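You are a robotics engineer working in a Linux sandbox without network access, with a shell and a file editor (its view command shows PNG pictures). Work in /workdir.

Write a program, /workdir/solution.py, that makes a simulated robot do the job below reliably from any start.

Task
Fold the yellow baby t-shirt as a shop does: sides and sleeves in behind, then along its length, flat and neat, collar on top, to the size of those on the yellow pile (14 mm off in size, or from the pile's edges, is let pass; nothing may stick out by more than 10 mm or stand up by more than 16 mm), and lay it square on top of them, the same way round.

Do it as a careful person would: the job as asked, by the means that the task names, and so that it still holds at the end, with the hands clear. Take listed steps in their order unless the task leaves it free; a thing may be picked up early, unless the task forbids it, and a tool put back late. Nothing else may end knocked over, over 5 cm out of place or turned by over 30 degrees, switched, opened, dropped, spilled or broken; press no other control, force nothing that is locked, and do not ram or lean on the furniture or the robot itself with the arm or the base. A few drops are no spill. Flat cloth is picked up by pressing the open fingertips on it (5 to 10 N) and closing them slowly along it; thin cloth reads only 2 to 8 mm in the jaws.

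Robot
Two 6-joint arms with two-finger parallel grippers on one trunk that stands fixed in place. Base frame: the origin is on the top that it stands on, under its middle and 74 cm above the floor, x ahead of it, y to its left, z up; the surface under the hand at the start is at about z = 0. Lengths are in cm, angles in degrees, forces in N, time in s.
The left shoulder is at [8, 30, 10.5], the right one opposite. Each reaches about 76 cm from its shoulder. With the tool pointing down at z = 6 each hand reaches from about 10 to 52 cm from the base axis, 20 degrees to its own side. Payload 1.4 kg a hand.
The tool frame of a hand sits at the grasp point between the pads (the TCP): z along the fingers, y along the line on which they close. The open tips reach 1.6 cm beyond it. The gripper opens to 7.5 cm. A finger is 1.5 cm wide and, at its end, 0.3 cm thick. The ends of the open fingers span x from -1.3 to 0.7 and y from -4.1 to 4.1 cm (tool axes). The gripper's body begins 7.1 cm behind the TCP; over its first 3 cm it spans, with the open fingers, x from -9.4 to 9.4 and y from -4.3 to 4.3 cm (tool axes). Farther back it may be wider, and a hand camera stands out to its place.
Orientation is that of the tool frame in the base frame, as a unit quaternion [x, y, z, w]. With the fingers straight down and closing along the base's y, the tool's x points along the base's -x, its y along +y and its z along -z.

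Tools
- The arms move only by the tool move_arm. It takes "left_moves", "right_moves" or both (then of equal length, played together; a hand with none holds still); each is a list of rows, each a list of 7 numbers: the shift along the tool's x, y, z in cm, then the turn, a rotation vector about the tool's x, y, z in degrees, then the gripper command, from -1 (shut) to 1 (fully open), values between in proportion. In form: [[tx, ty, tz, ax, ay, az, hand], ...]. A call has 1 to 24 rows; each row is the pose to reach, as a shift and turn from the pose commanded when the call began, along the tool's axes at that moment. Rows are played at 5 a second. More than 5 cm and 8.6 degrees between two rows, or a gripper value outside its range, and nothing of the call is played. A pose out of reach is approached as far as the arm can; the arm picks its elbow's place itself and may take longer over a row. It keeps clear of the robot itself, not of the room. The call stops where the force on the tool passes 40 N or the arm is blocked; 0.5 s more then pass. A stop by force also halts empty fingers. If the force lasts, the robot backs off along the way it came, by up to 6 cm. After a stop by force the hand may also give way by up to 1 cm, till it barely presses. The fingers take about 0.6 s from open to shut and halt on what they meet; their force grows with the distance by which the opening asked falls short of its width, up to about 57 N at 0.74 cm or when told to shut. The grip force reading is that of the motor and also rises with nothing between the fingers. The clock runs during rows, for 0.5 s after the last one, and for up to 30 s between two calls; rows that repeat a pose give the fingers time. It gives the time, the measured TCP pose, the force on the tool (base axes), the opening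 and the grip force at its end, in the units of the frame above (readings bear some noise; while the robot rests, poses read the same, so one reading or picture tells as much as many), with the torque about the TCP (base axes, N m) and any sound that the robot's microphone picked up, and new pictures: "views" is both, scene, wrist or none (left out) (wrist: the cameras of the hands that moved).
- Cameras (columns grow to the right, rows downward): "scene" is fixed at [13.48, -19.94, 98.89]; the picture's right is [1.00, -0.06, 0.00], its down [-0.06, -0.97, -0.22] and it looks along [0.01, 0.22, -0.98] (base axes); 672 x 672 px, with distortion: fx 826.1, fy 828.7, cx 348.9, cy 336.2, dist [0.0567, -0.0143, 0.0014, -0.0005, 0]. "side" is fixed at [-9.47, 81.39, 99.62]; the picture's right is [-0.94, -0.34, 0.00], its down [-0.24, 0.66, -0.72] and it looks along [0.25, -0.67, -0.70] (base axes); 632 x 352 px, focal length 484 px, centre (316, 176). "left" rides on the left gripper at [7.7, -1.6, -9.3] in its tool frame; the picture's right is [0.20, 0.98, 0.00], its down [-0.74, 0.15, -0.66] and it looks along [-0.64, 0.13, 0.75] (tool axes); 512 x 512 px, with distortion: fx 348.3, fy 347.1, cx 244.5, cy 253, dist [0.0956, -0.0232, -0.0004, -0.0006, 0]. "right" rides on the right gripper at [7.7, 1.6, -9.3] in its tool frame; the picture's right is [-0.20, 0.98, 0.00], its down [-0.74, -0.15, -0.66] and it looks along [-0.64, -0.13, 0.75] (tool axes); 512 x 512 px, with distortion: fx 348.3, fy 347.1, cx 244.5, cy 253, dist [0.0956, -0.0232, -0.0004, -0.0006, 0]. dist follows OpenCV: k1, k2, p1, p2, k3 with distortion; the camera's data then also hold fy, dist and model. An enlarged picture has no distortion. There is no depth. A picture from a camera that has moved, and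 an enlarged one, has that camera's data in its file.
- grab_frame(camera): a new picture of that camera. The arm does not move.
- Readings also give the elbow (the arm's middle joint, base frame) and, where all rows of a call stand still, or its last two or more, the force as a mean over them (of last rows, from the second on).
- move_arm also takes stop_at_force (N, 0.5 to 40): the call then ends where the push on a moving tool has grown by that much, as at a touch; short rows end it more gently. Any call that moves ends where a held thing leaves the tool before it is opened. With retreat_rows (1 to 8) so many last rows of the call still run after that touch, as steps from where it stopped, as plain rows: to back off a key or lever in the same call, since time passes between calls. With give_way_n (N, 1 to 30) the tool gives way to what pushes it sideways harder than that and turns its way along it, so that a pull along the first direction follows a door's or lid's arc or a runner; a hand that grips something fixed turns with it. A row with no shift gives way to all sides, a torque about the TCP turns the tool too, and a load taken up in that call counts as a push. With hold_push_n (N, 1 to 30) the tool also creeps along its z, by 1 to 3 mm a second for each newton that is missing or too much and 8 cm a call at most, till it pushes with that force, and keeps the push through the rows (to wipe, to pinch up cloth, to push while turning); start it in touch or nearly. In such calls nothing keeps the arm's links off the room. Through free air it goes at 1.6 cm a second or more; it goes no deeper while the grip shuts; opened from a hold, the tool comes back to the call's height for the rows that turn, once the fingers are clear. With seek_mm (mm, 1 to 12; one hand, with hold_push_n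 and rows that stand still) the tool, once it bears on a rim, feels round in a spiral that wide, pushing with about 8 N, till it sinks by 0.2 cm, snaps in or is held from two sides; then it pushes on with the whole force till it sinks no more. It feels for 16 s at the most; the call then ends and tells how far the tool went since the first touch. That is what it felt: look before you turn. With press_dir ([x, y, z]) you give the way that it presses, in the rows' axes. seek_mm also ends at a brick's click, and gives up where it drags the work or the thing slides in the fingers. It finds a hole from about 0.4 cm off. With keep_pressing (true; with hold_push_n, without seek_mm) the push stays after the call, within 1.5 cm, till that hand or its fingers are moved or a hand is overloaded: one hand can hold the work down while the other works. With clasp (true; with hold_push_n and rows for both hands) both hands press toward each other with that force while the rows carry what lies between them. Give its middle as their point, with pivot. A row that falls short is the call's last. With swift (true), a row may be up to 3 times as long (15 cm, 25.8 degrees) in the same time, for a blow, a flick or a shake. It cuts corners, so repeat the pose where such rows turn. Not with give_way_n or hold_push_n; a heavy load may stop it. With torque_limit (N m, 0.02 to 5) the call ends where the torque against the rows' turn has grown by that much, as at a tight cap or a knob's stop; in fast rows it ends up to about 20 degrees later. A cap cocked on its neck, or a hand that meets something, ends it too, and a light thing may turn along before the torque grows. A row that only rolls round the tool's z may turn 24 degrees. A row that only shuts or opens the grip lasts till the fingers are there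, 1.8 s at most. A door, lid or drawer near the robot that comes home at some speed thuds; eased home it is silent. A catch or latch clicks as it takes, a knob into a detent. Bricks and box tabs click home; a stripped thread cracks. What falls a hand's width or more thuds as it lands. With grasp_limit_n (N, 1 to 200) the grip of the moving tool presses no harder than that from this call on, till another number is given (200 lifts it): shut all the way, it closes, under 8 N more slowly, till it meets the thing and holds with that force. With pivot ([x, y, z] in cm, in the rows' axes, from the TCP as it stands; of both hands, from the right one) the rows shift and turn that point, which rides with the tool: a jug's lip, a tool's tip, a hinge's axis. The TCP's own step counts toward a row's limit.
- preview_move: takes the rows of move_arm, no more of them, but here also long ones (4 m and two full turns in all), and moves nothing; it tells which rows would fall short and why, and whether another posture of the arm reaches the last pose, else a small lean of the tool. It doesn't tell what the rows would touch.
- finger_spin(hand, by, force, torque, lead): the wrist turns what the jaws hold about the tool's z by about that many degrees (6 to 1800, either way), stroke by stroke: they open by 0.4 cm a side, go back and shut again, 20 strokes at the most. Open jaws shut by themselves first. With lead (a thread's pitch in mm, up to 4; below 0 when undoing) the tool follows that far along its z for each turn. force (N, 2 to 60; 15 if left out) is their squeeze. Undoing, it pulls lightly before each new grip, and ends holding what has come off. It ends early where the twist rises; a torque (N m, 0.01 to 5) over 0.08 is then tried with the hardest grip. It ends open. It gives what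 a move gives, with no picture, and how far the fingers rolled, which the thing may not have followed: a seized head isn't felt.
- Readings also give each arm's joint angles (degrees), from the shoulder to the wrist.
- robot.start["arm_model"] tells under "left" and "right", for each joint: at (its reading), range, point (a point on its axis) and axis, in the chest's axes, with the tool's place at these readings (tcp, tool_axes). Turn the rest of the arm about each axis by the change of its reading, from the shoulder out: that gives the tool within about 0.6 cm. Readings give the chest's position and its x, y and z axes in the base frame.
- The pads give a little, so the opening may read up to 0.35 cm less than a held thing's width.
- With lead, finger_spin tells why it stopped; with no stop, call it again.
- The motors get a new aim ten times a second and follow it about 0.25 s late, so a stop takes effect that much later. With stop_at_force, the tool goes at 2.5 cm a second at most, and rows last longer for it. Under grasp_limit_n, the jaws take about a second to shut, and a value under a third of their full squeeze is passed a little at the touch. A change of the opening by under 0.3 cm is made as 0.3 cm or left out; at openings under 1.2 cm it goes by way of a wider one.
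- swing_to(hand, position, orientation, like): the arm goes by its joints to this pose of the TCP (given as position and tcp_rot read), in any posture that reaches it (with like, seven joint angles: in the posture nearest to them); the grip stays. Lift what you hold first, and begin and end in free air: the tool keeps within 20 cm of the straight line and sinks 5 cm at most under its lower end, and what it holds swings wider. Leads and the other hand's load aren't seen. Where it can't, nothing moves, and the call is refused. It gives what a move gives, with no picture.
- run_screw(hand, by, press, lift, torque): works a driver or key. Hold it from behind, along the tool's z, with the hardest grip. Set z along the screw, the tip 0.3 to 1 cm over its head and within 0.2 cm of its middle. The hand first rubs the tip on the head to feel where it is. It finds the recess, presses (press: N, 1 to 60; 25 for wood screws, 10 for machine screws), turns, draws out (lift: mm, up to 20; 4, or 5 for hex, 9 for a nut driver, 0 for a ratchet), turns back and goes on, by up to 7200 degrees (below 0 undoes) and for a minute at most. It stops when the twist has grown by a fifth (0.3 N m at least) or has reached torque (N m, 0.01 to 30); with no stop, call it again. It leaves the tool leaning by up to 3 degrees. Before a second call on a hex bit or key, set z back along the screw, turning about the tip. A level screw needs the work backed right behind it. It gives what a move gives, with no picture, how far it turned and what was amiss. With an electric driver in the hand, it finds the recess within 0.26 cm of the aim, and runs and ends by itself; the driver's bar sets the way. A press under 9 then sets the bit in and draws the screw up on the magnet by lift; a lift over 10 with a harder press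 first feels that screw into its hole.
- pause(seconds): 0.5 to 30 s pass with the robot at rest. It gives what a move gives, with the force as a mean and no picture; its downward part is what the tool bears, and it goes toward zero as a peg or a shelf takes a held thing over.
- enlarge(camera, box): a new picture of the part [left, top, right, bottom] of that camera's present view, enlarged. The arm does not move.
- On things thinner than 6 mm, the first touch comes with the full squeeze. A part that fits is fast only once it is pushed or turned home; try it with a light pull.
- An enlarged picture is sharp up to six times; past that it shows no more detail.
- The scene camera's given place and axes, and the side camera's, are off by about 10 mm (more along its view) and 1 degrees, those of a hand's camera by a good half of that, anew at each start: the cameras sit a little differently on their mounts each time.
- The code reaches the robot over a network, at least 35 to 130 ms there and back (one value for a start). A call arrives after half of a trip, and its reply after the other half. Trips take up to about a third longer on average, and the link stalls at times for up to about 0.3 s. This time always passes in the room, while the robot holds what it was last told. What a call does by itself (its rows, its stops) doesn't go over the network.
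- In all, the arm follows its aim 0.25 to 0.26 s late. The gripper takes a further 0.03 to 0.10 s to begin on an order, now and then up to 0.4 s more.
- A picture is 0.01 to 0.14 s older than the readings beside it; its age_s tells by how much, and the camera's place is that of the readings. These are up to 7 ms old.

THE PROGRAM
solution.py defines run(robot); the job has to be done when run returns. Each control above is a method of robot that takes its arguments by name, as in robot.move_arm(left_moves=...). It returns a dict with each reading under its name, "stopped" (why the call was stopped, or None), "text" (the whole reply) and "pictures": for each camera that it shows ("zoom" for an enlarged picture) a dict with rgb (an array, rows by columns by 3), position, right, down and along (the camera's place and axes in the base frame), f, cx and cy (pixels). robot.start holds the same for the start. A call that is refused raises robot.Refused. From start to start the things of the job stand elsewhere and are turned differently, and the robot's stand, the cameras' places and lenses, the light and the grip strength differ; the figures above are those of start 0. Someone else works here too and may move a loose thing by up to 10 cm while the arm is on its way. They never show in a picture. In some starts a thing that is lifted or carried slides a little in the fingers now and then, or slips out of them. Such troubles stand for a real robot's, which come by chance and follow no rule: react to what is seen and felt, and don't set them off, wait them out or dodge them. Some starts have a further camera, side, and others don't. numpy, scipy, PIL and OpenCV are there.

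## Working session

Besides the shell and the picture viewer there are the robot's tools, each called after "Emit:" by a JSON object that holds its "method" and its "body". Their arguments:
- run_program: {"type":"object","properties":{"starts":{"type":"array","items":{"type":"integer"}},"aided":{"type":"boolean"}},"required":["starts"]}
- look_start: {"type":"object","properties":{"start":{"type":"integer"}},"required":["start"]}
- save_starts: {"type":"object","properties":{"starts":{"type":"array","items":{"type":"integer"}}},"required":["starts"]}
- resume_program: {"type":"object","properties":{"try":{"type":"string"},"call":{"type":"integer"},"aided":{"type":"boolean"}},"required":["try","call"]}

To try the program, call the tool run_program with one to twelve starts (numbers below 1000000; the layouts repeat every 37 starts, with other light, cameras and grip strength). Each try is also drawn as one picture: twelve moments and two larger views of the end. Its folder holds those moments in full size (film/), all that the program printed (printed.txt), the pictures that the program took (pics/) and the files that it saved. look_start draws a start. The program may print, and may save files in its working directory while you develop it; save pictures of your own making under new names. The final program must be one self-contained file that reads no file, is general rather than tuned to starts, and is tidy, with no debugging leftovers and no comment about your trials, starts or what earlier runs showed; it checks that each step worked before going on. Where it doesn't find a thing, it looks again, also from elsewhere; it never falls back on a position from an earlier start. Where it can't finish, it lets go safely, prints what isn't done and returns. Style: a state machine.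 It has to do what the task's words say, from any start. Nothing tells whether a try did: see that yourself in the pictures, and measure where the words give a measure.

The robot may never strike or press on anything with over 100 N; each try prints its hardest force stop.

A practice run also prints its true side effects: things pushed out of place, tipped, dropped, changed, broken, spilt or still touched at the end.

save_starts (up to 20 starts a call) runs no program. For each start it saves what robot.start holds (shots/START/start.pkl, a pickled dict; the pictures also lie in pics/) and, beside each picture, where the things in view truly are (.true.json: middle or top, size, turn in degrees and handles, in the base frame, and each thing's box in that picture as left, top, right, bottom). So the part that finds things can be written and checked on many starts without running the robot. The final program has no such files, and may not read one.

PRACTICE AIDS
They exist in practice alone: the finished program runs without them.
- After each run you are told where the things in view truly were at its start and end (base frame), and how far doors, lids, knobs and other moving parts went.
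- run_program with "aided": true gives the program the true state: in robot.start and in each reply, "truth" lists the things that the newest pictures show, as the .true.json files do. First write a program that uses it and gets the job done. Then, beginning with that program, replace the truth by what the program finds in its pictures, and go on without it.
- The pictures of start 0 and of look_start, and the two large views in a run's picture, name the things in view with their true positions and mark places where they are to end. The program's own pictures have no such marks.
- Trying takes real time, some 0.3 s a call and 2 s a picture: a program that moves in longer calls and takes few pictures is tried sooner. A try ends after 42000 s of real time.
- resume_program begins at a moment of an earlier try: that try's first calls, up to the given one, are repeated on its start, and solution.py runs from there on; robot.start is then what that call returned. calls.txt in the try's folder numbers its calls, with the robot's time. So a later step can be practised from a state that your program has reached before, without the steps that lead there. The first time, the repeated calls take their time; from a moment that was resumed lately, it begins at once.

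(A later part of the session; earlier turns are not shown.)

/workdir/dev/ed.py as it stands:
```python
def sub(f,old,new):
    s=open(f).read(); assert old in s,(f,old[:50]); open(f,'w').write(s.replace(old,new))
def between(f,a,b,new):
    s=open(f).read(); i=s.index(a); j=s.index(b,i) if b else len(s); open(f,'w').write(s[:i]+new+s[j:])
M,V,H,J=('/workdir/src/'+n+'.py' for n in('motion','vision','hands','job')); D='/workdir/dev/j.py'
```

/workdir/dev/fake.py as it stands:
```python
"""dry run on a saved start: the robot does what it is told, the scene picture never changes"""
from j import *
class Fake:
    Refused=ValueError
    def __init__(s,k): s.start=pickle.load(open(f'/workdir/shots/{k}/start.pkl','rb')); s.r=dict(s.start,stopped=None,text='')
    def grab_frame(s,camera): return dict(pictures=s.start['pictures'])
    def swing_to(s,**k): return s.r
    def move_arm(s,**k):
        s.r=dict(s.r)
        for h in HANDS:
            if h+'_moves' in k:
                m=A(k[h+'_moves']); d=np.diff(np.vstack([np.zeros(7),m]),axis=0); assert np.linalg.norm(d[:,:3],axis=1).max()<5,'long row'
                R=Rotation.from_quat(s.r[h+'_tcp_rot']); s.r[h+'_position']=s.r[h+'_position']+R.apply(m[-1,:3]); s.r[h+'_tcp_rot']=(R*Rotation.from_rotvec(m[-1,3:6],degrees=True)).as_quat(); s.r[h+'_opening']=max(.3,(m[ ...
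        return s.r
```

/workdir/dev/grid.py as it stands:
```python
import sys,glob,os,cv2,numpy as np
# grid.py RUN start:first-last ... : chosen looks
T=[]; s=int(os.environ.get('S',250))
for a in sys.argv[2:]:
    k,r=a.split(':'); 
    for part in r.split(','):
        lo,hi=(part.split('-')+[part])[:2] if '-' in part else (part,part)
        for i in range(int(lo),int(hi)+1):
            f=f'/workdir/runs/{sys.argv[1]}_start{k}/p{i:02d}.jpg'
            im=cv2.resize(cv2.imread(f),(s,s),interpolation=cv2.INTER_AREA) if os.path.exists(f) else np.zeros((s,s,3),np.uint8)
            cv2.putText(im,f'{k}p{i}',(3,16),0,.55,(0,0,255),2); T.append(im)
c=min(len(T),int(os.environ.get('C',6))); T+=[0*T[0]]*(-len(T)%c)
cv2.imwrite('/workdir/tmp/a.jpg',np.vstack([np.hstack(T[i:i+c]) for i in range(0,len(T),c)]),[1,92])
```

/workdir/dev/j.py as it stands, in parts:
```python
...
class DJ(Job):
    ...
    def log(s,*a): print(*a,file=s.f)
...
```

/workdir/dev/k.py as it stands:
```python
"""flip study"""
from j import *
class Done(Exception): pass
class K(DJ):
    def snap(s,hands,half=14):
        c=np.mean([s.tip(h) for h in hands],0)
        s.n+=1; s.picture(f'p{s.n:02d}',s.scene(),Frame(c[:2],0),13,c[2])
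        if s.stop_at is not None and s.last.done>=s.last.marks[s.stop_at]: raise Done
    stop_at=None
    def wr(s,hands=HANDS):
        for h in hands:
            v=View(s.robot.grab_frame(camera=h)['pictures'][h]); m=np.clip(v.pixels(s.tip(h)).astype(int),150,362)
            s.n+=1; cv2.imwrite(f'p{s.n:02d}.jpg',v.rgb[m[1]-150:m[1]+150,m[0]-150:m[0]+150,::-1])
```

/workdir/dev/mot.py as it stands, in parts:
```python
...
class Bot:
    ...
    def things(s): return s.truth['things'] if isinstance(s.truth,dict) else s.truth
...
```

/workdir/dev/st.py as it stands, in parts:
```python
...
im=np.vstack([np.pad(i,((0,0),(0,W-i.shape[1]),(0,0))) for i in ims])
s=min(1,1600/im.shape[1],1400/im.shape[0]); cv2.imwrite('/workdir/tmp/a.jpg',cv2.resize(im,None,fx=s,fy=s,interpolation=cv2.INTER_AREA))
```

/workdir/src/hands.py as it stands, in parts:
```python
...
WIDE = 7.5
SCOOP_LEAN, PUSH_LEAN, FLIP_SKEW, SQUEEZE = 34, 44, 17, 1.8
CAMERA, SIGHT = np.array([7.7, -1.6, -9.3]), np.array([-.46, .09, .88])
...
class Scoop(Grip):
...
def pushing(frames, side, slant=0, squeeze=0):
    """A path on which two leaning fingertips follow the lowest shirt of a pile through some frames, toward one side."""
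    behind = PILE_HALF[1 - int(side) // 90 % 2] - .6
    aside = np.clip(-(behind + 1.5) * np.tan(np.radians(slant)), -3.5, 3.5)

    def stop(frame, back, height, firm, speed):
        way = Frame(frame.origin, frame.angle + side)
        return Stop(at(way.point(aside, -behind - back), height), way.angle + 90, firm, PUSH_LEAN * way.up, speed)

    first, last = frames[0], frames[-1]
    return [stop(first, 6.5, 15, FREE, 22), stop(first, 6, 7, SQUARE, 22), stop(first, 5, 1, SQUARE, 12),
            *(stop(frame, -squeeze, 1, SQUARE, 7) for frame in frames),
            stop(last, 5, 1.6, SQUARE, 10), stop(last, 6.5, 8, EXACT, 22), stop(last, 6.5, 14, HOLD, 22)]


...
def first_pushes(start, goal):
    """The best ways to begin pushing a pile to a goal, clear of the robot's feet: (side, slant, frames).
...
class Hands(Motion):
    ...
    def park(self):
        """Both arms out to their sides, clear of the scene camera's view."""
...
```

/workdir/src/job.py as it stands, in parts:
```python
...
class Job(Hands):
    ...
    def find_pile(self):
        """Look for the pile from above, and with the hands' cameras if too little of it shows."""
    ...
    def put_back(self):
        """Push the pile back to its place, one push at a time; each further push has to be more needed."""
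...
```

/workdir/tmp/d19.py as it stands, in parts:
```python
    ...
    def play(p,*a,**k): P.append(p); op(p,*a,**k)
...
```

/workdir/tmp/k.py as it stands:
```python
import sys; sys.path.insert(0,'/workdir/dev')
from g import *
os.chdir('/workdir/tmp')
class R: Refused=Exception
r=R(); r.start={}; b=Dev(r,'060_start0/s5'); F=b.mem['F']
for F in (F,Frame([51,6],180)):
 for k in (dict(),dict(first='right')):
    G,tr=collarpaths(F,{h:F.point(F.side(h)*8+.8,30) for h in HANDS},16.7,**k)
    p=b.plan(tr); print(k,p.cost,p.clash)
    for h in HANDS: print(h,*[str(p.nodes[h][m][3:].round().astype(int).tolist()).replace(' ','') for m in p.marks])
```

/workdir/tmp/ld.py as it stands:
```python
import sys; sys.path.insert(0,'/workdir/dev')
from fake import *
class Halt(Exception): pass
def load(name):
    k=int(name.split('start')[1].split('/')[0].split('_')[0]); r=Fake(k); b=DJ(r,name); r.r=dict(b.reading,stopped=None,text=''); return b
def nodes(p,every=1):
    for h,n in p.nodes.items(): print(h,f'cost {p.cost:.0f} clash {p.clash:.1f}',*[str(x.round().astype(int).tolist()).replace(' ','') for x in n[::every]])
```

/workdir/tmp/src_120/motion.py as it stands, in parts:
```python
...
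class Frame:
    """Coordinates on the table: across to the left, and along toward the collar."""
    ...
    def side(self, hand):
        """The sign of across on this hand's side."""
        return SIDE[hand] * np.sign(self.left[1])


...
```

Emit:
{"method": "resume_program", "body": {"try": "120_start16", "call": 233, "aided": true}}

```text
start 16: the program ran to its end; ended at 866 s after 73 calls; force stops 2, the hardest at 40 N; side effects: none; picture: runs/121_start16/film.png
truly, at the start (base frame, cm): yellow baby t-shirt middle [20.2, 4.6, 1.7], its own corners (two of the hem, then the upper outer ends) [[20.7, 8.9, 0.2], [18.1, 5.7, 0.2], [28.5, -1.2, 0.2], [13.0, 2.1, 1.2]], the middle of its top edge [16.5, 12.5, 0.3], 35% lying open; folded baby t-shirt middle [23.8, -21.9, 5.0], turned -61.0 degrees; folded baby t-shirt middle [24.3, -22.6, 3.0], turned -59.0 degrees; folded baby t-shirt middle [24.4, -21.6, 1.0], turned -62.0 degrees; camomile sample pack middle [24.5, 54.5, 1.2], turned -88.0 degrees; rose sample pack middle [15.0, 54.5, 1.2], turned -95.0 degrees; aloe sample pack middle [5.5, 54.5, 1.2], turned -86.0 degrees
truly, at the end (base frame, cm): yellow baby t-shirt middle [22.7, -22.9, 7.1], its own corners (two of the hem, then the upper outer ends) [[25.5, -17.3, 6.9], [30.0, -22.1, 7.0], [22.6, -18.9, 7.3], [28.1, -20.7, 6.8]], the middle of its top edge [31.4, -20.7, 6.3], 27% lying open; folded baby t-shirt middle [25.7, -22.3, 5.0], turned -74.0 degrees; folded baby t-shirt middle [27.4, -20.7, 3.0], turned -72.0 degrees; folded baby t-shirt middle [28.0, -20.2, 1.0], turned -79.0 degrees; camomile sample pack middle [24.5, 54.5, 1.2], turned -88.0 degrees; rose sample pack middle [15.0, 54.5, 1.2],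 turned -95.0 degrees; aloe sample pack middle [5.5, 54.5, 1.2], turned -86.0 degrees
truly, parts that move: teal sample box inner wall turns from 90 (shut) to 0 (open) degrees: -0 at the start, -0 to -0 on the way, -0 at the end; teal sample box wall top turns from 90 (shut) to 0 (open) degrees: -0 at the start, -0 to -0 on the way, -0 at the end; teal sample box front wall turns from 90 (shut) to 0 (open) degrees: -0 at the start, -0 to -0 on the way, -0 at the end; teal sample box right front ear turns from 90 (shut) to 0 (open) degrees: -0 at the start, -0 to -0 on the way, -0 at the end; teal sample box left front ear turns from 90 (shut) to 0 (open) degrees: -0 at the start, -0 to -0 on the way, -0 at the end; teal sample box right side turns from 90 (shut) to 0 (open) degrees: 0 at the start, 0 to 0 on the way, 0 at the end; teal sample box left side turns from 90 (shut) to 0 (open) degrees: 0 at the start, 0 to 0 on the way, 0 at the end
put_back: stopped in row 12 (left hand): the force on the tool passed its limit at 40 N (the readings are from after the stop); the commanded pose is now the measured one
put_back: the pile is not found
```

```bash
cd /workdir; cut -c1-200 runs/121_start16/log.txt | grep -vE "plan cost=[0-2] " | head -30; grep -E "STATE|PILE|NOTE|TROUBLE" runs/121_start16/log.txt | cut -c1-220; ls runs/121_start16/pics | grep png | head -20 | tr '\n' ' '
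```

```text
STATE put_back call 233
  #234 t=639 w=4 |r [ 15.2 -50.   14.2] d=[0.2 0.  0.2] [-36.   9. -10.] o=7.45 f=1.5
  plan cost=6 clash=-1.2
  #237 t=655 w=106 |l [20.2 13.2 13.7] d=[ 0.2 -0.  -0.3] [266.  -2. -45.] o=7.45 f=-5.6 |r [ 18.1 -14.8  13.9] d=[-0.1 -0.1 -0.1] [86.  4. 45.] o=7.45 f=-3.3
STATE put_back call 237
  plan cost=3 clash=-1.4
  #238 t=659 w=110 |l [15.  50.1 13.9] d=[ 0.   0.1 -0.1] [321.   1.  10.] o=7.45 f=0.7 |r [ 15.1 -50.1  13.9] d=[ 0.1 -0.1 -0.1] [24.  9. -2.] o=7.45 f=0.3
  #240 t=664 w=116 |r [22.5 -3.  21.8] d=[ 0.3 -0.2  0.1] [-68.  -5.  28.] o=7.45 f=3.2
OVER [22. -1.] [22.2 -1.4 34.7]
  #241 t=669 w=120 |r [ 15.  -49.9  14.1] d=[-0.   0.1  0.1] [-51.  17.  -2.] o=7.45 f=1.2
PILE [21.9 -0. ] 355
NOTE B [0.9 2.7] -1
  #243 t=680 w=158 |l [21.5  0.8  1.1] d=[0. 0. 0.] [-84.   4. -43.] o=7.45 f=0.9
TROUBLE stopped in row 12 (left hand): the force on the tool passed its limit at 40 N (the readings are from after the stop); the commanded pose is now the measured one
  #244 t=682 w=182 |l [21.5  0.8  1.1] d=[-0.  0. -0.] [-84.   4. -43.] o=2.46 f=0.5 |r [ 15.  -49.8  14.1] d=[-0.   0.2  0.1] [-51.  17.  -2.] o=2.51 f=-0.7
  #245 t=683 w=193 |l [21.4  2.3  2.1] d=[ 0.  -0.2  0.1] [-84.   4. -43.] o=2.46 f=-1.4
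  #246 t=684 w=198 |l [21.2  2.5  5.8] d=[-0.1 -0.  -0.2] [-84.   4. -43.] o=2.46 f=-3.3
  #247 t=689 w=202 |l [15.  50.1 14. ] d=[ 0.   0.1 -0. ] [-24.   1.   2.] o=2.46 f=3.3
STATE put_back call 248
  #250 t=694 w=208 |r [22.2 -1.6 20.9] d=[-0.2  0.2  0.2] [-58. -10.  26.] o=7.5 f=0.1
OVER [22. -0.] [21.7 -0.1 33.9]
  #251 t=696 w=210 |r [23.5 -8.2 20.9] d=[-0.1  0.5  0.2] [-78.  -1.  28.] o=7.5 f=2.2
OVER [24. -7.] [23.6 -6.7 33.8]
  #252 t=700 w=215 |r [ 15.  -49.9  14.1] d=[-0.   0.1  0.1] [-51.   9. -10.] o=7.5 f=2.5
PILE [23.3 -7.3] 356 ([24.4, -7.8, 5.0], -8.0)
NOTE B [-7.1  2.1] 1
  #254 t=713 w=270 |l [20.5 -8.6 13.7] d=[ 0.  -0.1 -0.3] [-74.  13. -44.] o=7.5 f=1.4
STATE put_back call 254
  #255 t=719 w=274 |l [15.  49.8 14.3] d=[ 0.  -0.2  0.3] [-24.   1.   2.] o=7.5 f=-1.4
  #257 t=722 w=279 |r [ 27.8 -21.8  18.5] d=[-0.2  0.  -0.2] [-108.   14.   25.] o=7.5 f=-2.0
STATE put_back call 233
STATE put_back call 237
PILE [21.9 -0. ] 355
NOTE B [0.9 2.7] -1
TROUBLE stopped in row 12 (left hand): the force on the tool passed its limit at 40 N (the readings are from after the stop); the commanded pose is now the measured one
STATE put_back call 248
PILE [23.3 -7.3] 356 ([24.4, -7.8, 5.0], -8.0)
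NOTE B [-7.1  2.1] 1
STATE put_back call 254
TROUBLE the pile is not found
STATE put_back call 274
PILE [ 26.3 -20.6] 9 ([25.7, -21.4, 5.0], 9.0)
NOTE B [0.8 2.7] -8
STATE put_back call 292
PILE [ 24.5 -25.3] 20 ([25.8, -23.5, 5.0], 13.0)
NOTE B [-2.2 -1.8] 8
277_right.png 284_scene.png 285_right.png 294_scene.png 295_right.png 296_right.png 301_scene.png 302_right.png 303_right.png 304_right.png 305_right.png 306_right.png 307_right.png 308_right.png 309_right.png 310_right.png 312_left.png 313_right.png 314_left.png 315_right.png 
```

View /workdir/runs/121_start16/film.png

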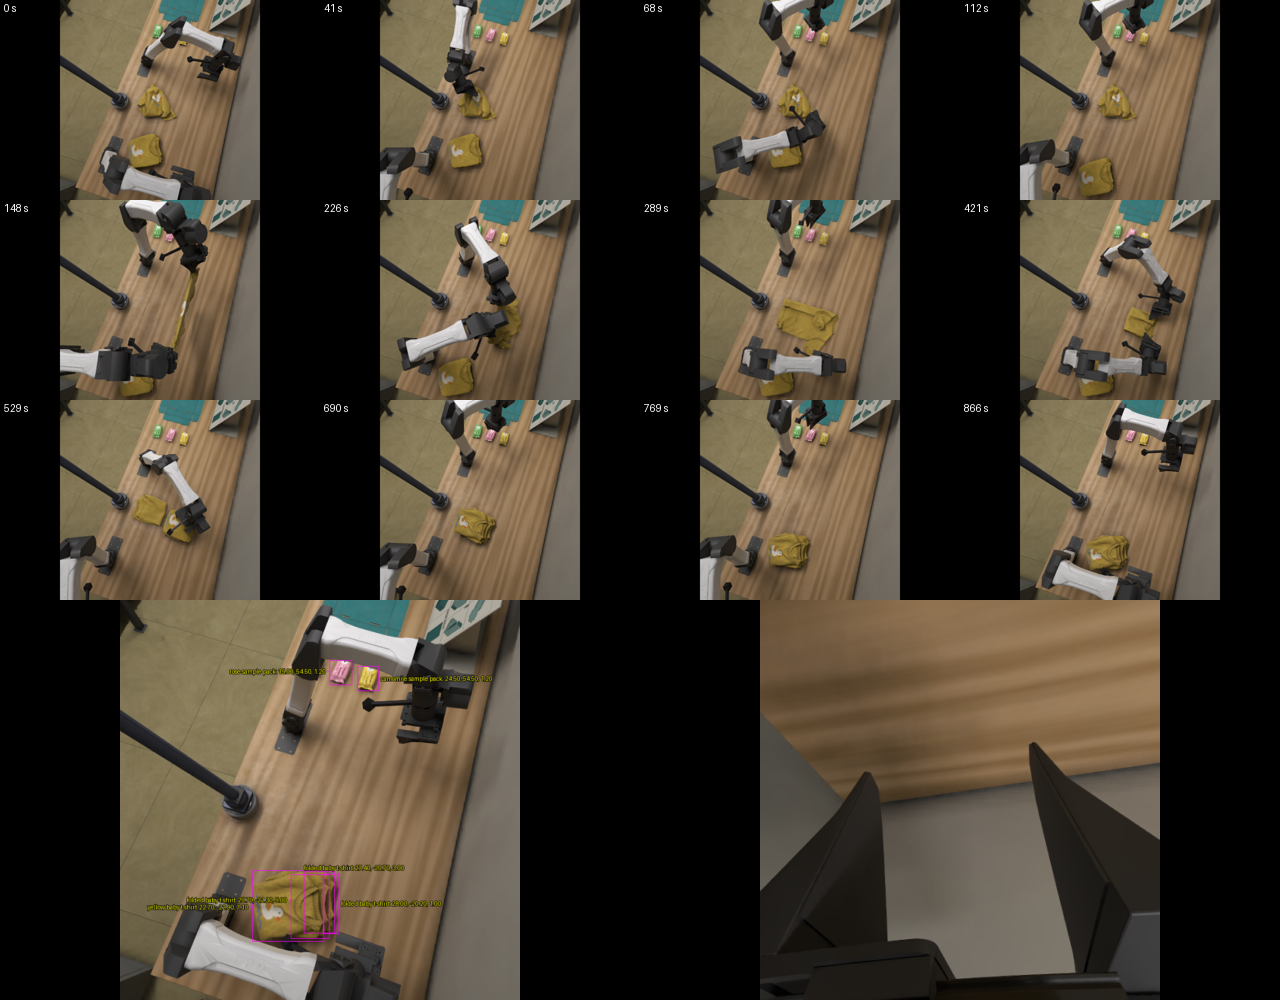

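```bash
cd /workdir && cat > dev/pics.py <<'E'
import sys,cv2,numpy as np,glob,os
# pics.py RUN_startK n n n ...
s=int(os.environ.get('S',320)); T=[]
for n in sys.argv[2:]:
    f=glob.glob(f'/workdir/runs/{sys.argv[1]}/pics/{int(n):03d}_*.png')[0]; im=cv2.resize(cv2.imread(f),(s,s),interpolation=cv2.INTER_AREA); cv2.putText(im,n,(3,16),0,.5,(0,0,255),2); T.append(im)
c=min(len(T),int(os.environ.get('C',4))); T+=[0*T[0]]*(-len(T)%c)
cv2.imwrite('/workdir/tmp/a.jpg',np.vstack([np.hstack(T[i:i+c]) for i in range(0,len(T),c)]),[1,90])
E
python3 dev/pics.py 121_start16 277 285 296 303
```

```text
(no output)
```

View /workdir/tmp/a.jpg

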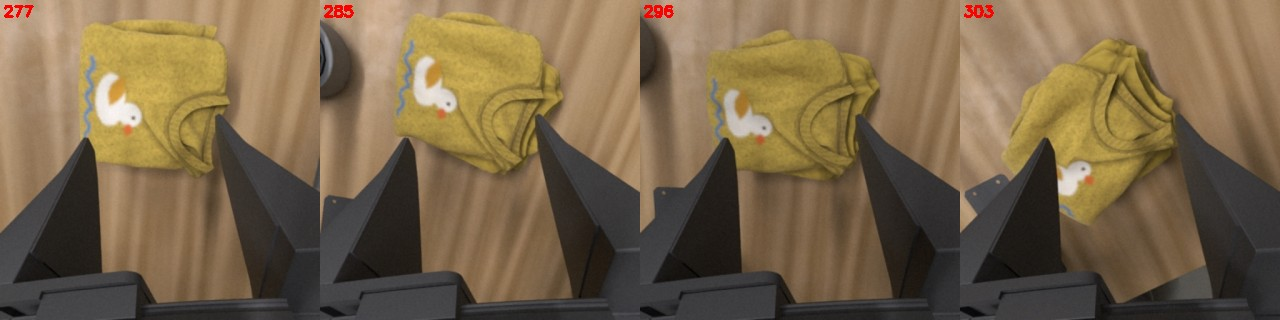

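```bash
cd /workdir/tmp/dry && export PYTHONPATH=$PYTHONPATH:/workdir/tmp && python3 - <<'E'
from ld import *
b=load('121_start16/put_back_237'); b.pile=Frame((21.9,0),355); b.pile_moved=False
b.aim['left']=np.array([15,50,14,321,1,10.]); b.aim['right']=np.array([15,-50,14,-51,17,-2.])
S=[]; os_=b.send
def send(n,**k): S.append(n); os_(n,**k)
b.send=send; b.put_back()
for i,x in enumerate(S[-1]['left']):
    if 26<=i<40: print(i-23,x.round(1))
E
cd /workdir; grep -v "plan cost" runs/121_start16/log.txt | tail -22 | cut -c1-180
```

```text
3 [ 22.5   4.8   1.  268.9  -0.8 -44. ]
4 [ 2.220e+01  3.900e+00  1.000e+00  2.702e+02  1.000e-01 -4.400e+01]
5 [ 22.    3.    1.  271.5   1.1 -44. ]
6 [ 21.8   2.1   1.  272.8   2.1 -43.9]
7 [ 21.6   1.1   1.  274.1   3.1 -43.9]
8 [ 2.140e+01  2.000e-01  1.000e+00  2.754e+02  4.100e+00 -4.380e+01]
9 [ 21.2  -0.7   1.  276.7   5.1 -43.7]
10 [ 21.1  -1.6   1.  278.    6.1 -43.6]
11 [ 21.   -2.6   1.  279.3   7.1 -43.4]
12 [ 20.9  -3.5   1.  280.6   8.1 -43.3]
13 [ 20.8  -4.4   1.  281.9   9.1 -43. ]
14 [ 20.7  -5.4   1.  283.2  10.  -42.8]
15 [ 20.7  -6.3   1.  284.5  11.  -42.6]
16 [ 20.7  -7.3   1.  285.8  12.  -42.3]
  #293 t=830 w=420 |l [14.9 49.8 13.8] d=[-0.1 -0.2 -0.2] [-24.   1.  10.] o=7.5 f=-0.1
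  #295 t=833 w=425 |r [ 28.8 -24.1  19.8] d=[0.  0.  0.1] [-118.   18.   22.] o=7.47 f=0.3
OVER [ 24. -25.] [ 29.9 -23.   32.8]
  #296 t=836 w=428 |r [ 28.4 -23.   20. ] d=[0.1 0.1 0.3] [-118.   18.   22.] o=7.47 f=1.3
OVER [ 26. -23.] [ 29.5 -21.9  33. ]
  #297 t=838 w=430 |r [ 28.4 -23.   19.9] d=[0.  0.1 0.2] [-118.   18.   22.] o=7.47 f=-2.1
OVER [ 26. -23.] [ 29.5 -21.9  32.9]
  #298 t=840 w=433 |r [ 28.6 -22.8  18.9] d=[0.1 0.1 0.2] [-108.   14.   25.] o=7.47 f=1.1
OVER [ 26. -23.] [ 29.4 -21.4  31.9]
  #299 t=843 w=436 |r [ 28.6 -22.9  18.9] d=[0.  0.1 0.3] [-108.   14.   25.] o=7.47 f=0.7
OVER [ 26. -23.] [ 29.4 -21.6  32. ]
  #300 t=845 w=439 |r [ 28.5 -22.8  18.8] d=[-0.1  0.2  0.2] [-108.   14.   25.] o=7.47 f=2.1
OVER [ 26. -23.] [ 29.3 -21.5  31.8]
  #301 t=847 w=441 |r [ 28.5 -22.9  18.9] d=[-0.   0.1  0.2] [-108.   14.   25.] o=7.47 f=-2.1
OVER [ 25. -23.] [ 29.4 -21.6  31.9]
  #302 t=850 w=444 |r [ 28.3 -22.8  20. ] d=[-0.   0.1  0.3] [-118.   18.   22.] o=7.47 f=0.0
OVER [ 26. -23.] [ 29.3 -21.7  33. ]
  #303 t=853 w=448 |r [ 15.2 -49.6  14.1] d=[0.2 0.4 0.1] [-51.   9.  -2.] o=7.47 f=0.9
PILE [ 24.5 -25.3] 20 ([25.8, -23.5, 5.0], 13.0)
NOTE B [-2.2 -1.8] 8
  #305 t=863 w=482 |r [ 28.  -35.3  13.8] d=[-0.1 -0.  -0.2] [-65.  15.  23.] o=7.47 f=0.8
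  #306 t=866 w=485 |l [40.1 30.  15.8] d=[ 0.1  0.  -0.2] [ 0. 14. -0.] o=7.5 f=-2.4 |r [ 39.9 -29.8  16.1] d=[-0.1  0.2  0.1] [-0. 14. -0.] o=7.47 f=-3.2
```

```bash
cd /workdir; python3 - <<'E'
import cv2,numpy as np,glob
T=[]
for k in (16,2,4,32):
    im=cv2.imread(f'runs/120_start{k}/pics/000_side.png')
    if im is not None: T.append(im)
cv2.imwrite('tmp/a.jpg',cv2.resize(np.vstack(T[:2]),None,fx=1.6,fy=1.6,interpolation=cv2.INTER_CUBIC))
E
```

```text
(no output)
```

View /workdir/tmp/a.jpg

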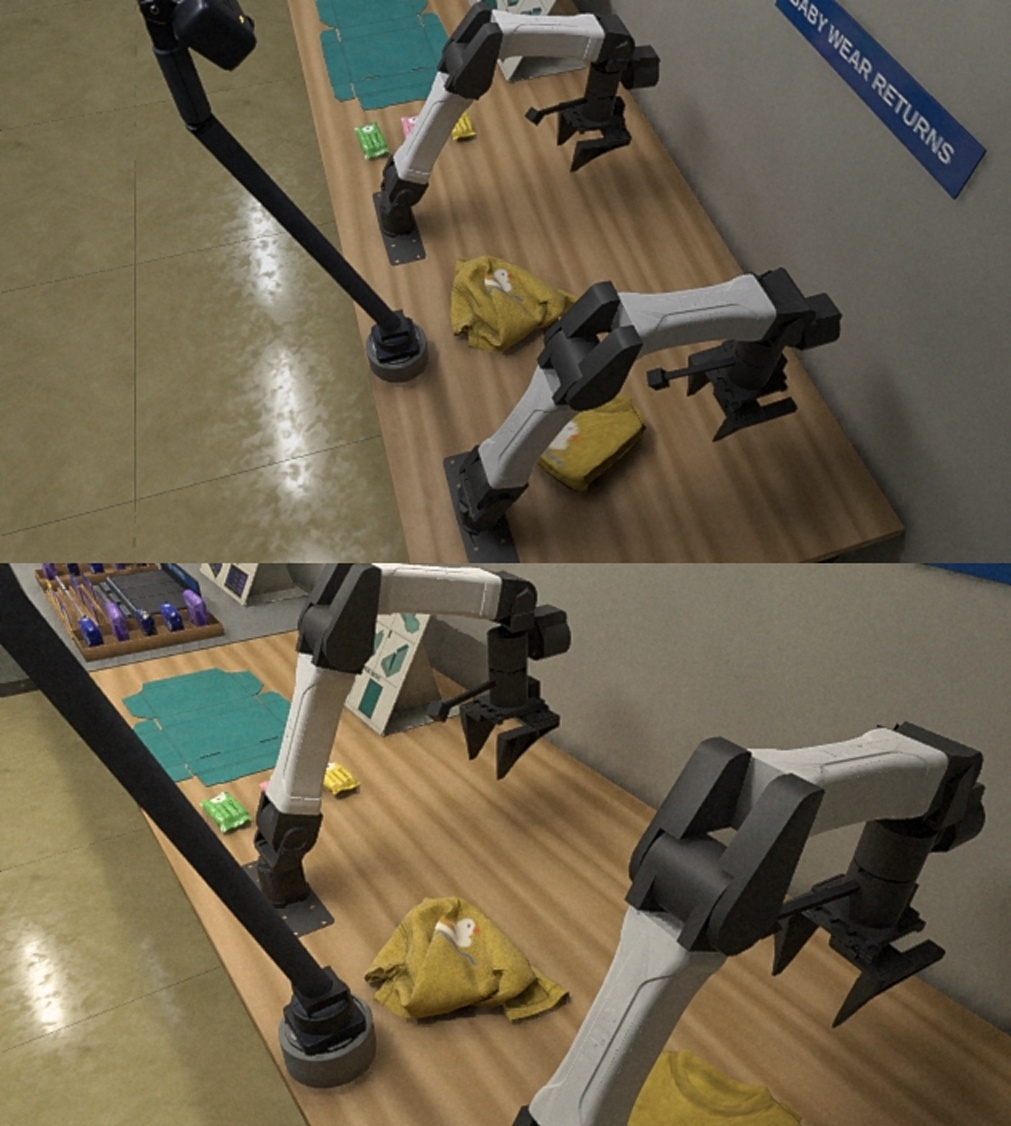

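```bash
cd /workdir && cat >> dev/k.py <<'E'
    def tr(s,tag='',side=None):
        s.robot.grab_frame(camera='scene'); T=s.things()
        s.log('TR',tag,*[f"{x['centre']}{x.get('yaw','')}" for x in sorted(T,key=lambda x:-x['centre'][2]) if 't-shirt' in x['name']])
        if side is not None: s.n+=1; s.side(f'p{s.n:02d}',side,20)
E
cat > solution.py <<'E'
import sys; sys.path.insert(0,'/workdir/dev')
from k import *
def run(robot):
    b=K(robot,'120_start16/put_back_233'); b.n=0
    b.park(); b.tr('0'); start,b.pile=b.pile,None
    frames=[Frame(start.origin+share*np.array([-18,0]),start.angle) for share in np.linspace(0,1,7)]
    plan=b.plan({h:pushing(frames,-90*start.side(h),squeeze=1.8) for h in HANDS})
    for k in (3,5,7,9,10):
        b.play(plan,k,opening=WIDE); b.log([b.reading[h+'_force'] for h in HANDS]); b.tr(k,[b.tip('left')[0],0,5])
    b.play(plan); b.park(); b.tr('end')
E
```

```text
(no output)
```

Emit:
{"method": "resume_program", "body": {"try": "120_start16", "call": 233, "aided": true}}

```text
start 16: the program ran to its end; ended at 664 s after 26 calls; force stops 0; side effects: tee pile was pushed out of place; picture: runs/122_start16/film.png
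truly, at the start (base frame, cm): yellow baby t-shirt middle [20.2, 4.6, 1.7], its own corners (two of the hem, then the upper outer ends) [[20.7, 8.9, 0.2], [18.1, 5.7, 0.2], [28.5, -1.2, 0.2], [13.0, 2.1, 1.2]], the middle of its top edge [16.5, 12.5, 0.3], 35% lying open; folded baby t-shirt middle [23.8, -21.9, 5.0], turned -61.0 degrees; folded baby t-shirt middle [24.3, -22.6, 3.0], turned -59.0 degrees; folded baby t-shirt middle [24.4, -21.6, 1.0], turned -62.0 degrees; camomile sample pack middle [24.5, 54.5, 1.2], turned -88.0 degrees; rose sample pack middle [15.0, 54.5, 1.2], turned -95.0 degrees; aloe sample pack middle [5.5, 54.5, 1.2], turned -86.0 degrees
truly, at the end (base frame, cm): yellow baby t-shirt middle [21.5, 0.1, 7.1], its own corners (two of the hem, then the upper outer ends) [[26.6, 3.6, 6.6], [28.3, -2.7, 7.0], [23.4, 3.7, 7.3], [27.3, -0.5, 6.8]], the middle of its top edge [30.2, -2.2, 6.3], 27% lying open; rose sample pack middle [15.0, 54.5, 1.2], turned -95.0 degrees; aloe sample pack middle [5.5, 54.5, 1.2], turned -86.0 degrees; camomile sample pack middle [24.5, 54.5, 1.2], turned -88.0 degrees; teal sample box inner wall middle [15.0, 68.2, 0.2], turned to -0.0 degrees (shut 90.0, open 0.0); teal sample box wall top middle [15.0, 70.9, 0.2], turned to -0.0 degrees (shut 90.0, open 0.0); teal sample box front wall middle [15.0, 73.7, 0.2], turned to -0.0 degrees (shut 90.0, open 0.0); teal sample box left front ear middle [2.4, 73.6, 0.2], turned to -0.0 degrees (shut 90.0, open 0.0); teal sample box right front ear middle [27.6, 73.6, 0.2], turned to -0.0 degrees (shut 90.0, open 0.0); teal sample box middle [15.0, 84.8, 0.2], turned 0.0 degrees; teal sample box left side middle [2.4, 84.8, 0.2], turned to 0.0 degrees (shut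 90.0, open 0.0); teal sample box right side middle [27.6, 84.8, 0.2], turned to 0.0 degrees (shut 90.0, open 0.0)
truly, parts that move: teal sample box inner wall turns from 90 (shut) to 0 (open) degrees: -0 at the start, -0 to -0 on the way, -0 at the end; teal sample box wall top turns from 90 (shut) to 0 (open) degrees: -0 at the start, -0 to -0 on the way, -0 at the end; teal sample box front wall turns from 90 (shut) to 0 (open) degrees: -0 at the start, -0 to -0 on the way, -0 at the end; teal sample box left front ear turns from 90 (shut) to 0 (open) degrees: -0 at the start, -0 to -0 on the way, -0 at the end; teal sample box right front ear turns from 90 (shut) to 0 (open) degrees: -0 at the start, -0 to -0 on the way, -0 at the end; teal sample box left side turns from 90 (shut) to 0 (open) degrees: 0 at the start, 0 to 0 on the way, 0 at the end; teal sample box right side turns from 90 (shut) to 0 (open) degrees: 0 at the start, 0 to 0 on the way, 0 at the end
```

```bash
cd /workdir; cut -c1-200 runs/122_start16/log.txt; S=320 C=4 python3 dev/grid.py 122 16:1,2,4,5
```

```text
  plan cost=1 clash=-2.1
  #234 t=639 w=4 |r [ 15.2 -50.   14.1] d=[0.2 0.  0.1] [-36.   9. -10.] o=7.45 f=3.4
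TR 0 [37.4, -0.7, 7.1]
  plan cost=5 clash=-1.3
  #237 t=649 w=21 |l [38.6  7.4  0.7] d=[ 0.4  2.5 -0.3] [266.  -3. -44.] o=7.45 f=5.1 |r [37.6 -8.8  0.9] d=[ 0.2 -2.3 -0.1] [86.  3. 44.] o=7.45 f=3.6
[[-1.9, 13.0, 5.1], [-2.1, -12.2, 3.6]]
TR 3 [38.0, -0.6, 7.1] [38.3, -0.8, 5.0]-91.0 [38.3, -1.0, 3.0]-90.0 [38.7, -1.1, 1.0]-95.0
  #241 t=651 w=49 |l [34.4  7.4  1. ] d=[ 2.2  2.5 -0. ] [266.  -3. -44.] o=7.43 f=3.9 |r [33.4 -9.   1. ] d=[ 2.  -2.5  0. ] [86.  3. 44.] o=7.43 f=3.5
[[5.8, 9.3, 3.9], [4.4, -9.9, 3.5]]
TR 5 [33.6, -0.4, 7.2] [34.5, -1.0, 5.0]-93.0 [34.4, -1.2, 3.0]-92.0 [34.9, -1.4, 1.0]-98.0
  #245 t=653 w=77 |l [29.3  7.2  1.2] d=[3.2 2.2 0.2] [266.  -3. -44.] o=7.43 f=7.5 |r [28.3 -9.1  1. ] d=[ 2.9 -2.6 -0. ] [86.  3. 44.] o=7.45 f=4.5
[[8.9, 11.5, 7.5], [7.8, -10.5, 4.5]]
TR 7 [28.3, -0.4, 7.2] [29.7, -1.1, 5.0]-95.0 [30.1, -1.7, 1.0]-100.0
  #249 t=656 w=102 |l [24.5  6.8  1.6] d=[4.4 1.8 0.6] [266.  -3. -44.] o=7.38 f=13.1 |r [24.1 -9.3  1.3] d=[ 4.7 -2.8  0.3] [86.  3. 44.] o=7.38 f=8.1
[[6.2, 18.3, 13.1], [11.0, -17.5, 8.1]]
TR 9 [23.7, -0.3, 7.4] [26.0, -1.4, 5.3]-99.0 [26.0, -2.1, 3.1]-98.0 [26.6, -2.1, 1.0]-103.0
  #253 t=658 w=122 |l [20.5 11.6  1.6] d=[-0.1 -0.1  0. ] [266.  -3. -44.] o=7.45 f=-0.8 |r [ 19.2 -13.    1.7] d=[0.2 0.3 0.1] [86.  3. 44.] o=7.45 f=0.2
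[[0.0, -1.3, -0.8], [4.9, 0.2, 0.2]]
TR 10 [21.5, 0.1, 7.1] [23.9, -1.1, 5.0]-97.0 [25.8, -2.0, 3.0]-97.0 [26.4, -2.2, 1.0]-102.0
  #257 t=659 w=126 |l [20.6 13.3 13.8] d=[-0.1  0.  -0.2] [266.  -2. -45.] o=7.45 f=-2.8 |r [ 18.9 -14.9  13.7] d=[ 0.  -0.1 -0.3] [86.  4. 45.] o=7.45 f=-4.0
  plan cost=3 clash=-1.4
  #258 t=664 w=130 |l [15.  49.8 14. ] d=[ 0.  -0.2  0. ] [321.   1.  10.] o=7.45 f=2.8 |r [ 15.2 -49.9  14. ] d=[ 0.2  0.1 -0. ] [24.  9. -2.] o=7.45 f=2.2
TR end [21.5, 0.1, 7.1]
```

View /workdir/tmp/a.jpg

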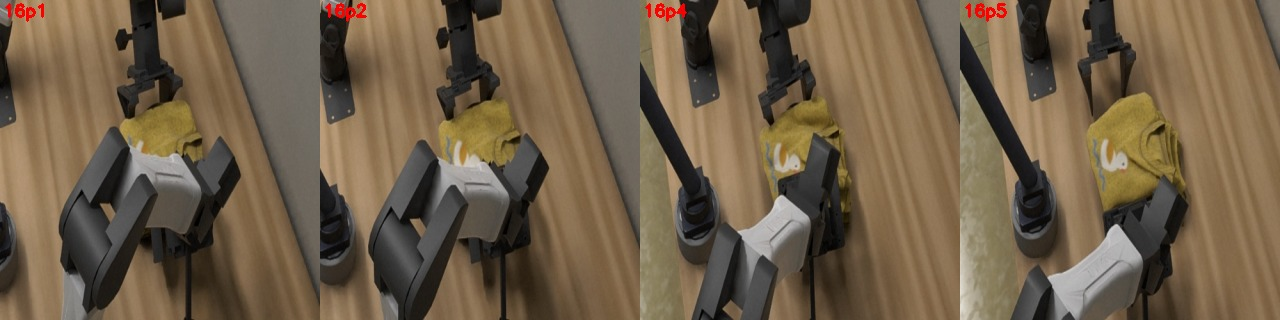

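```bash
cd /workdir && python3 - <<'E'
import sys; sys.path.insert(0,'/workdir/dev')
from ed import *
sub(H,"SCOOP_LEAN, PUSH_LEAN, FLIP_SKEW, SQUEEZE = 34, 44, 17, 1.8","SCOOP_LEAN, FLIP_SKEW, PUSH_LEAN, PUSH_HEIGHT, SQUEEZE = 34, 17, 44, 1.4, .3")
sub(H,"stop(first, 5, 1, SQUARE, 12),","stop(first, 5, PUSH_HEIGHT, SQUARE, 12),")
sub(H,"*(stop(frame, -squeeze, 1, SQUARE, 7)","*(stop(frame, -squeeze, PUSH_HEIGHT, SQUARE, 7)")
E
cat > solution.py <<'E'
import sys; sys.path.insert(0,'/workdir/dev')
from k import *
def run(robot):
    b=K(robot,'120_start16/put_back_233'); b.n=0
    b.park(); b.tr('0'); start,b.pile=b.pile,None
    frames=[Frame(start.origin+share*np.array([-18,0]),start.angle) for share in np.linspace(0,1,7)]
    plan=b.plan({h:pushing(frames,-90*start.side(h),squeeze=.3) for h in HANDS})
    for k in (3,9,10):
        b.play(plan,k,opening=WIDE); b.log([b.reading[h+'_force'] for h in HANDS]); b.tr(k)
    b.play(plan); b.pile=frames[-1]; b.pile_moved=True; b.find_pile(); pile,b.pile=b.pile,None
    side,slant,frames=first_pushes(pile,b.home)[0]; b.log(side,slant,frames[-1].origin,frames[-1].angle)
    plan=b.plan({'left':pushing(frames,side,slant)})
    for k in (3,7,11):
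        b.play(plan,k,opening=WIDE); b.log(b.reading['left_force']); b.tr(k)
    b.play(plan); b.park(); b.tr('end')
E
```

```text
(no output)
```

Emit:
{"method": "resume_program", "body": {"try": "120_start16", "call": 233, "aided": true}}

```text
start 16: the program ran to its end; ended at 681 s after 21 calls; force stops 0; side effects: tee pile was pushed out of place; picture: runs/123_start16/film.png
truly, at the start (base frame, cm): yellow baby t-shirt middle [20.2, 4.6, 1.7], its own corners (two of the hem, then the upper outer ends) [[20.7, 8.9, 0.2], [18.1, 5.7, 0.2], [28.5, -1.2, 0.2], [13.0, 2.1, 1.2]], the middle of its top edge [16.5, 12.5, 0.3], 35% lying open; folded baby t-shirt middle [23.8, -21.9, 5.0], turned -61.0 degrees; folded baby t-shirt middle [24.3, -22.6, 3.0], turned -59.0 degrees; folded baby t-shirt middle [24.4, -21.6, 1.0], turned -62.0 degrees; camomile sample pack middle [24.5, 54.5, 1.2], turned -88.0 degrees; rose sample pack middle [15.0, 54.5, 1.2], turned -95.0 degrees; aloe sample pack middle [5.5, 54.5, 1.2], turned -86.0 degrees
truly, at the end (base frame, cm): yellow baby t-shirt middle [24.2, -21.8, 7.2], its own corners (two of the hem, then the upper outer ends) [[27.7, -16.5, 6.7], [31.4, -21.7, 7.0], [24.6, -17.7, 7.3], [29.8, -20.1, 6.9]], the middle of its top edge [33.1, -20.7, 6.3], 27% lying open; rose sample pack middle [15.0, 54.5, 1.2], turned -95.0 degrees; aloe sample pack middle [5.5, 54.5, 1.2], turned -86.0 degrees; camomile sample pack middle [24.5, 54.5, 1.2], turned -88.0 degrees; teal sample box inner wall middle [15.0, 68.2, 0.2], turned to -0.0 degrees (shut 90.0, open 0.0); teal sample box wall top middle [15.0, 70.9, 0.2], turned to -0.0 degrees (shut 90.0, open 0.0); teal sample box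 front wall middle [15.0, 73.7, 0.2], turned to -0.0 degrees (shut 90.0, open 0.0); teal sample box left front ear middle [2.4, 73.6, 0.2], turned to -0.0 degrees (shut 90.0, open 0.0); teal sample box right front ear middle [27.6, 73.6, 0.2], turned to -0.0 degrees (shut 90.0, open 0.0); folded baby t-shirt middle [26.0, -20.7, 5.0], turned -66.0 degrees; folded baby t-shirt middle [29.1, -18.9, 3.0], turned -64.0 degrees; folded baby t-shirt middle [30.5, -17.8, 1.0], turned -71.0 degrees; teal sample box middle [15.0, 84.8, 0.2], turned 0.0 degrees; teal sample box left side middle [2.4, 84.8, 0.2], turned to 0.0 degrees (shut 90.0, open 0.0); teal sample box right side middle [27.6, 84.8, 0.2], turned to 0.0 degrees (shut 90.0, open 0.0)
truly, parts that move: teal sample box inner wall turns from 90 (shut) to 0 (open) degrees: -0 at the start, -0 to -0 on the way, -0 at the end; teal sample box wall top turns from 90 (shut) to 0 (open) degrees: -0 at the start, -0 to -0 on the way, -0 at the end; teal sample box front wall turns from 90 (shut) to 0 (open) degrees: -0 at the start, -0 to -0 on the way, -0 at the end; teal sample box left front ear turns from 90 (shut) to 0 (open) degrees: -0 at the start, -0 to -0 on the way, -0 at the end; teal sample box right front ear turns from 90 (shut) to 0 (open) degrees: -0 at the start, -0 to -0 on the way, -0 at the end; teal sample box left side turns from 90 (shut) to 0 (open) degrees: 0 at the start, 0 to 0 on the way, 0 at the end; teal sample box right side turns from 90 (shut) to 0 (open) degrees: 0 at the start, 0 to 0 on the way, 0 at the end
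```

```bash
cd /workdir; cut -c1-200 runs/123_start16/log.txt | grep -v "15. *-\?[45][09]"
```

```text
  plan cost=1 clash=-2.1
  #234 t=639 w=4 |r [ 15.2 -50.   14.1] d=[0.2 0.  0.1] [-36.   9. -10.] o=7.45 f=3.4
TR 0 [37.4, -0.7, 7.1]
  plan cost=5 clash=-1.3
  #237 t=649 w=19 |l [38.3  7.2  1.4] d=[0.1 0.7 0. ] [266.  -3. -44.] o=7.45 f=1.5 |r [37.1 -8.9  1.4] d=[-0.2 -0.9 -0. ] [86.  3. 44.] o=7.45 f=1.0
[[-2.5, 3.2, 1.5], [-2.3, -3.6, 1.0]]
TR 3 [37.5, -0.8, 7.2] [38.0, -0.7, 5.0]-93.0 [38.1, -1.1, 3.0]-90.0 [38.6, -1.0, 1.0]-94.0
  #239 t=653 w=63 |l [20.6  6.9  1.3] d=[ 0.3  0.4 -0.1] [266.  -3. -44.] o=7.45 f=3.2 |r [19.5 -8.5  1.2] d=[ 0.2 -0.5 -0.2] [86.  3. 44.] o=7.45 f=1.1
[[2.5, 1.8, 3.2], [1.1, -3.0, 1.1]]
TR 9 [21.1, -0.7, 7.2] [23.2, -0.6, 5.0]-95.0 [26.6, -1.3, 3.0]-93.0 [28.1, -1.6, 1.0]-98.0
  #241 t=654 w=74 |l [20.6 11.7  1.7] d=[ 0.  -0.1  0.1] [266.  -3. -44.] o=7.45 f=0.2 |r [ 19.2 -13.3   1.7] d=[0.2 0.  0.1] [86.  3. 44.] o=7.45 f=-0.2
[[4.1, -3.1, 0.2], [2.6, 4.0, -0.2]]
TR 10 [21.1, -0.7, 7.2] [23.1, -0.6, 5.0]-95.0 [26.6, -1.3, 3.0]-93.0 [28.1, -1.6, 1.0]-98.0
  #243 t=656 w=76 |l [20.6 13.2 13.7] d=[-0.1 -0.1 -0.3] [266.  -2. -45.] o=7.45 f=-3.8 |r [ 18.9 -14.8  13.9] d=[ 0.   0.  -0.1] [86.  4. 45.] o=7.45 f=0.9
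  plan cost=3 clash=-1.4
PILE [21.6 -0.6] 356
270 -5.103963498652464 [ 23.91924781 -21.8861362 ] 26.478149125863943
  plan cost=1 clash=-1.5
  #246 t=668 w=91 |l [22.8  7.2  1.2] d=[-0.1  0.3 -0.2] [266.  -3. -44.] o=7.45 f=0.1
[-0.5, 1.3, 0.1]
TR 3 [21.0, -0.7, 7.2] [23.1, -0.6, 5.0]-95.0 [26.6, -1.3, 3.0]-93.0 [28.1, -1.6, 1.0]-98.0
  #248 t=671 w=111 |l [20.7 -3.4  1.2] d=[ 0.   0.4 -0.2] [281.   9. -43.] o=7.45 f=2.8
[-1.5, 6.0, 2.8]
TR 7 [21.3, -11.2, 7.2] [23.3, -10.6, 5.0]-80.0 [26.9, -9.5, 3.0]-78.0 [28.4, -9.1, 1.0]-84.0
  #250 t=673 w=133 |l [ 21.3 -14.4   1.5] d=[0.  0.4 0.1] [296.  20. -39.] o=7.45 f=1.0
[-0.7, 7.8, 1.0]
TR 11 [24.2, -21.8, 7.2] [26.0, -20.7, 5.0]-66.0 [29.1, -18.9, 3.0]-64.0 [30.5, -17.8, 1.0]-71.0
  #252 t=675 w=142 |l [18.3 -9.  13.6] d=[-0.  -0.  -0.4] [296.  20. -41.] o=7.45 f=-1.0
  plan cost=1 clash=-1.8
TR end [24.2, -21.8, 7.2] [26.0, -20.7, 5.0]-66.0 [29.1, -18.9, 3.0]-64.0 [30.5, -17.8, 1.0]-71.0
```

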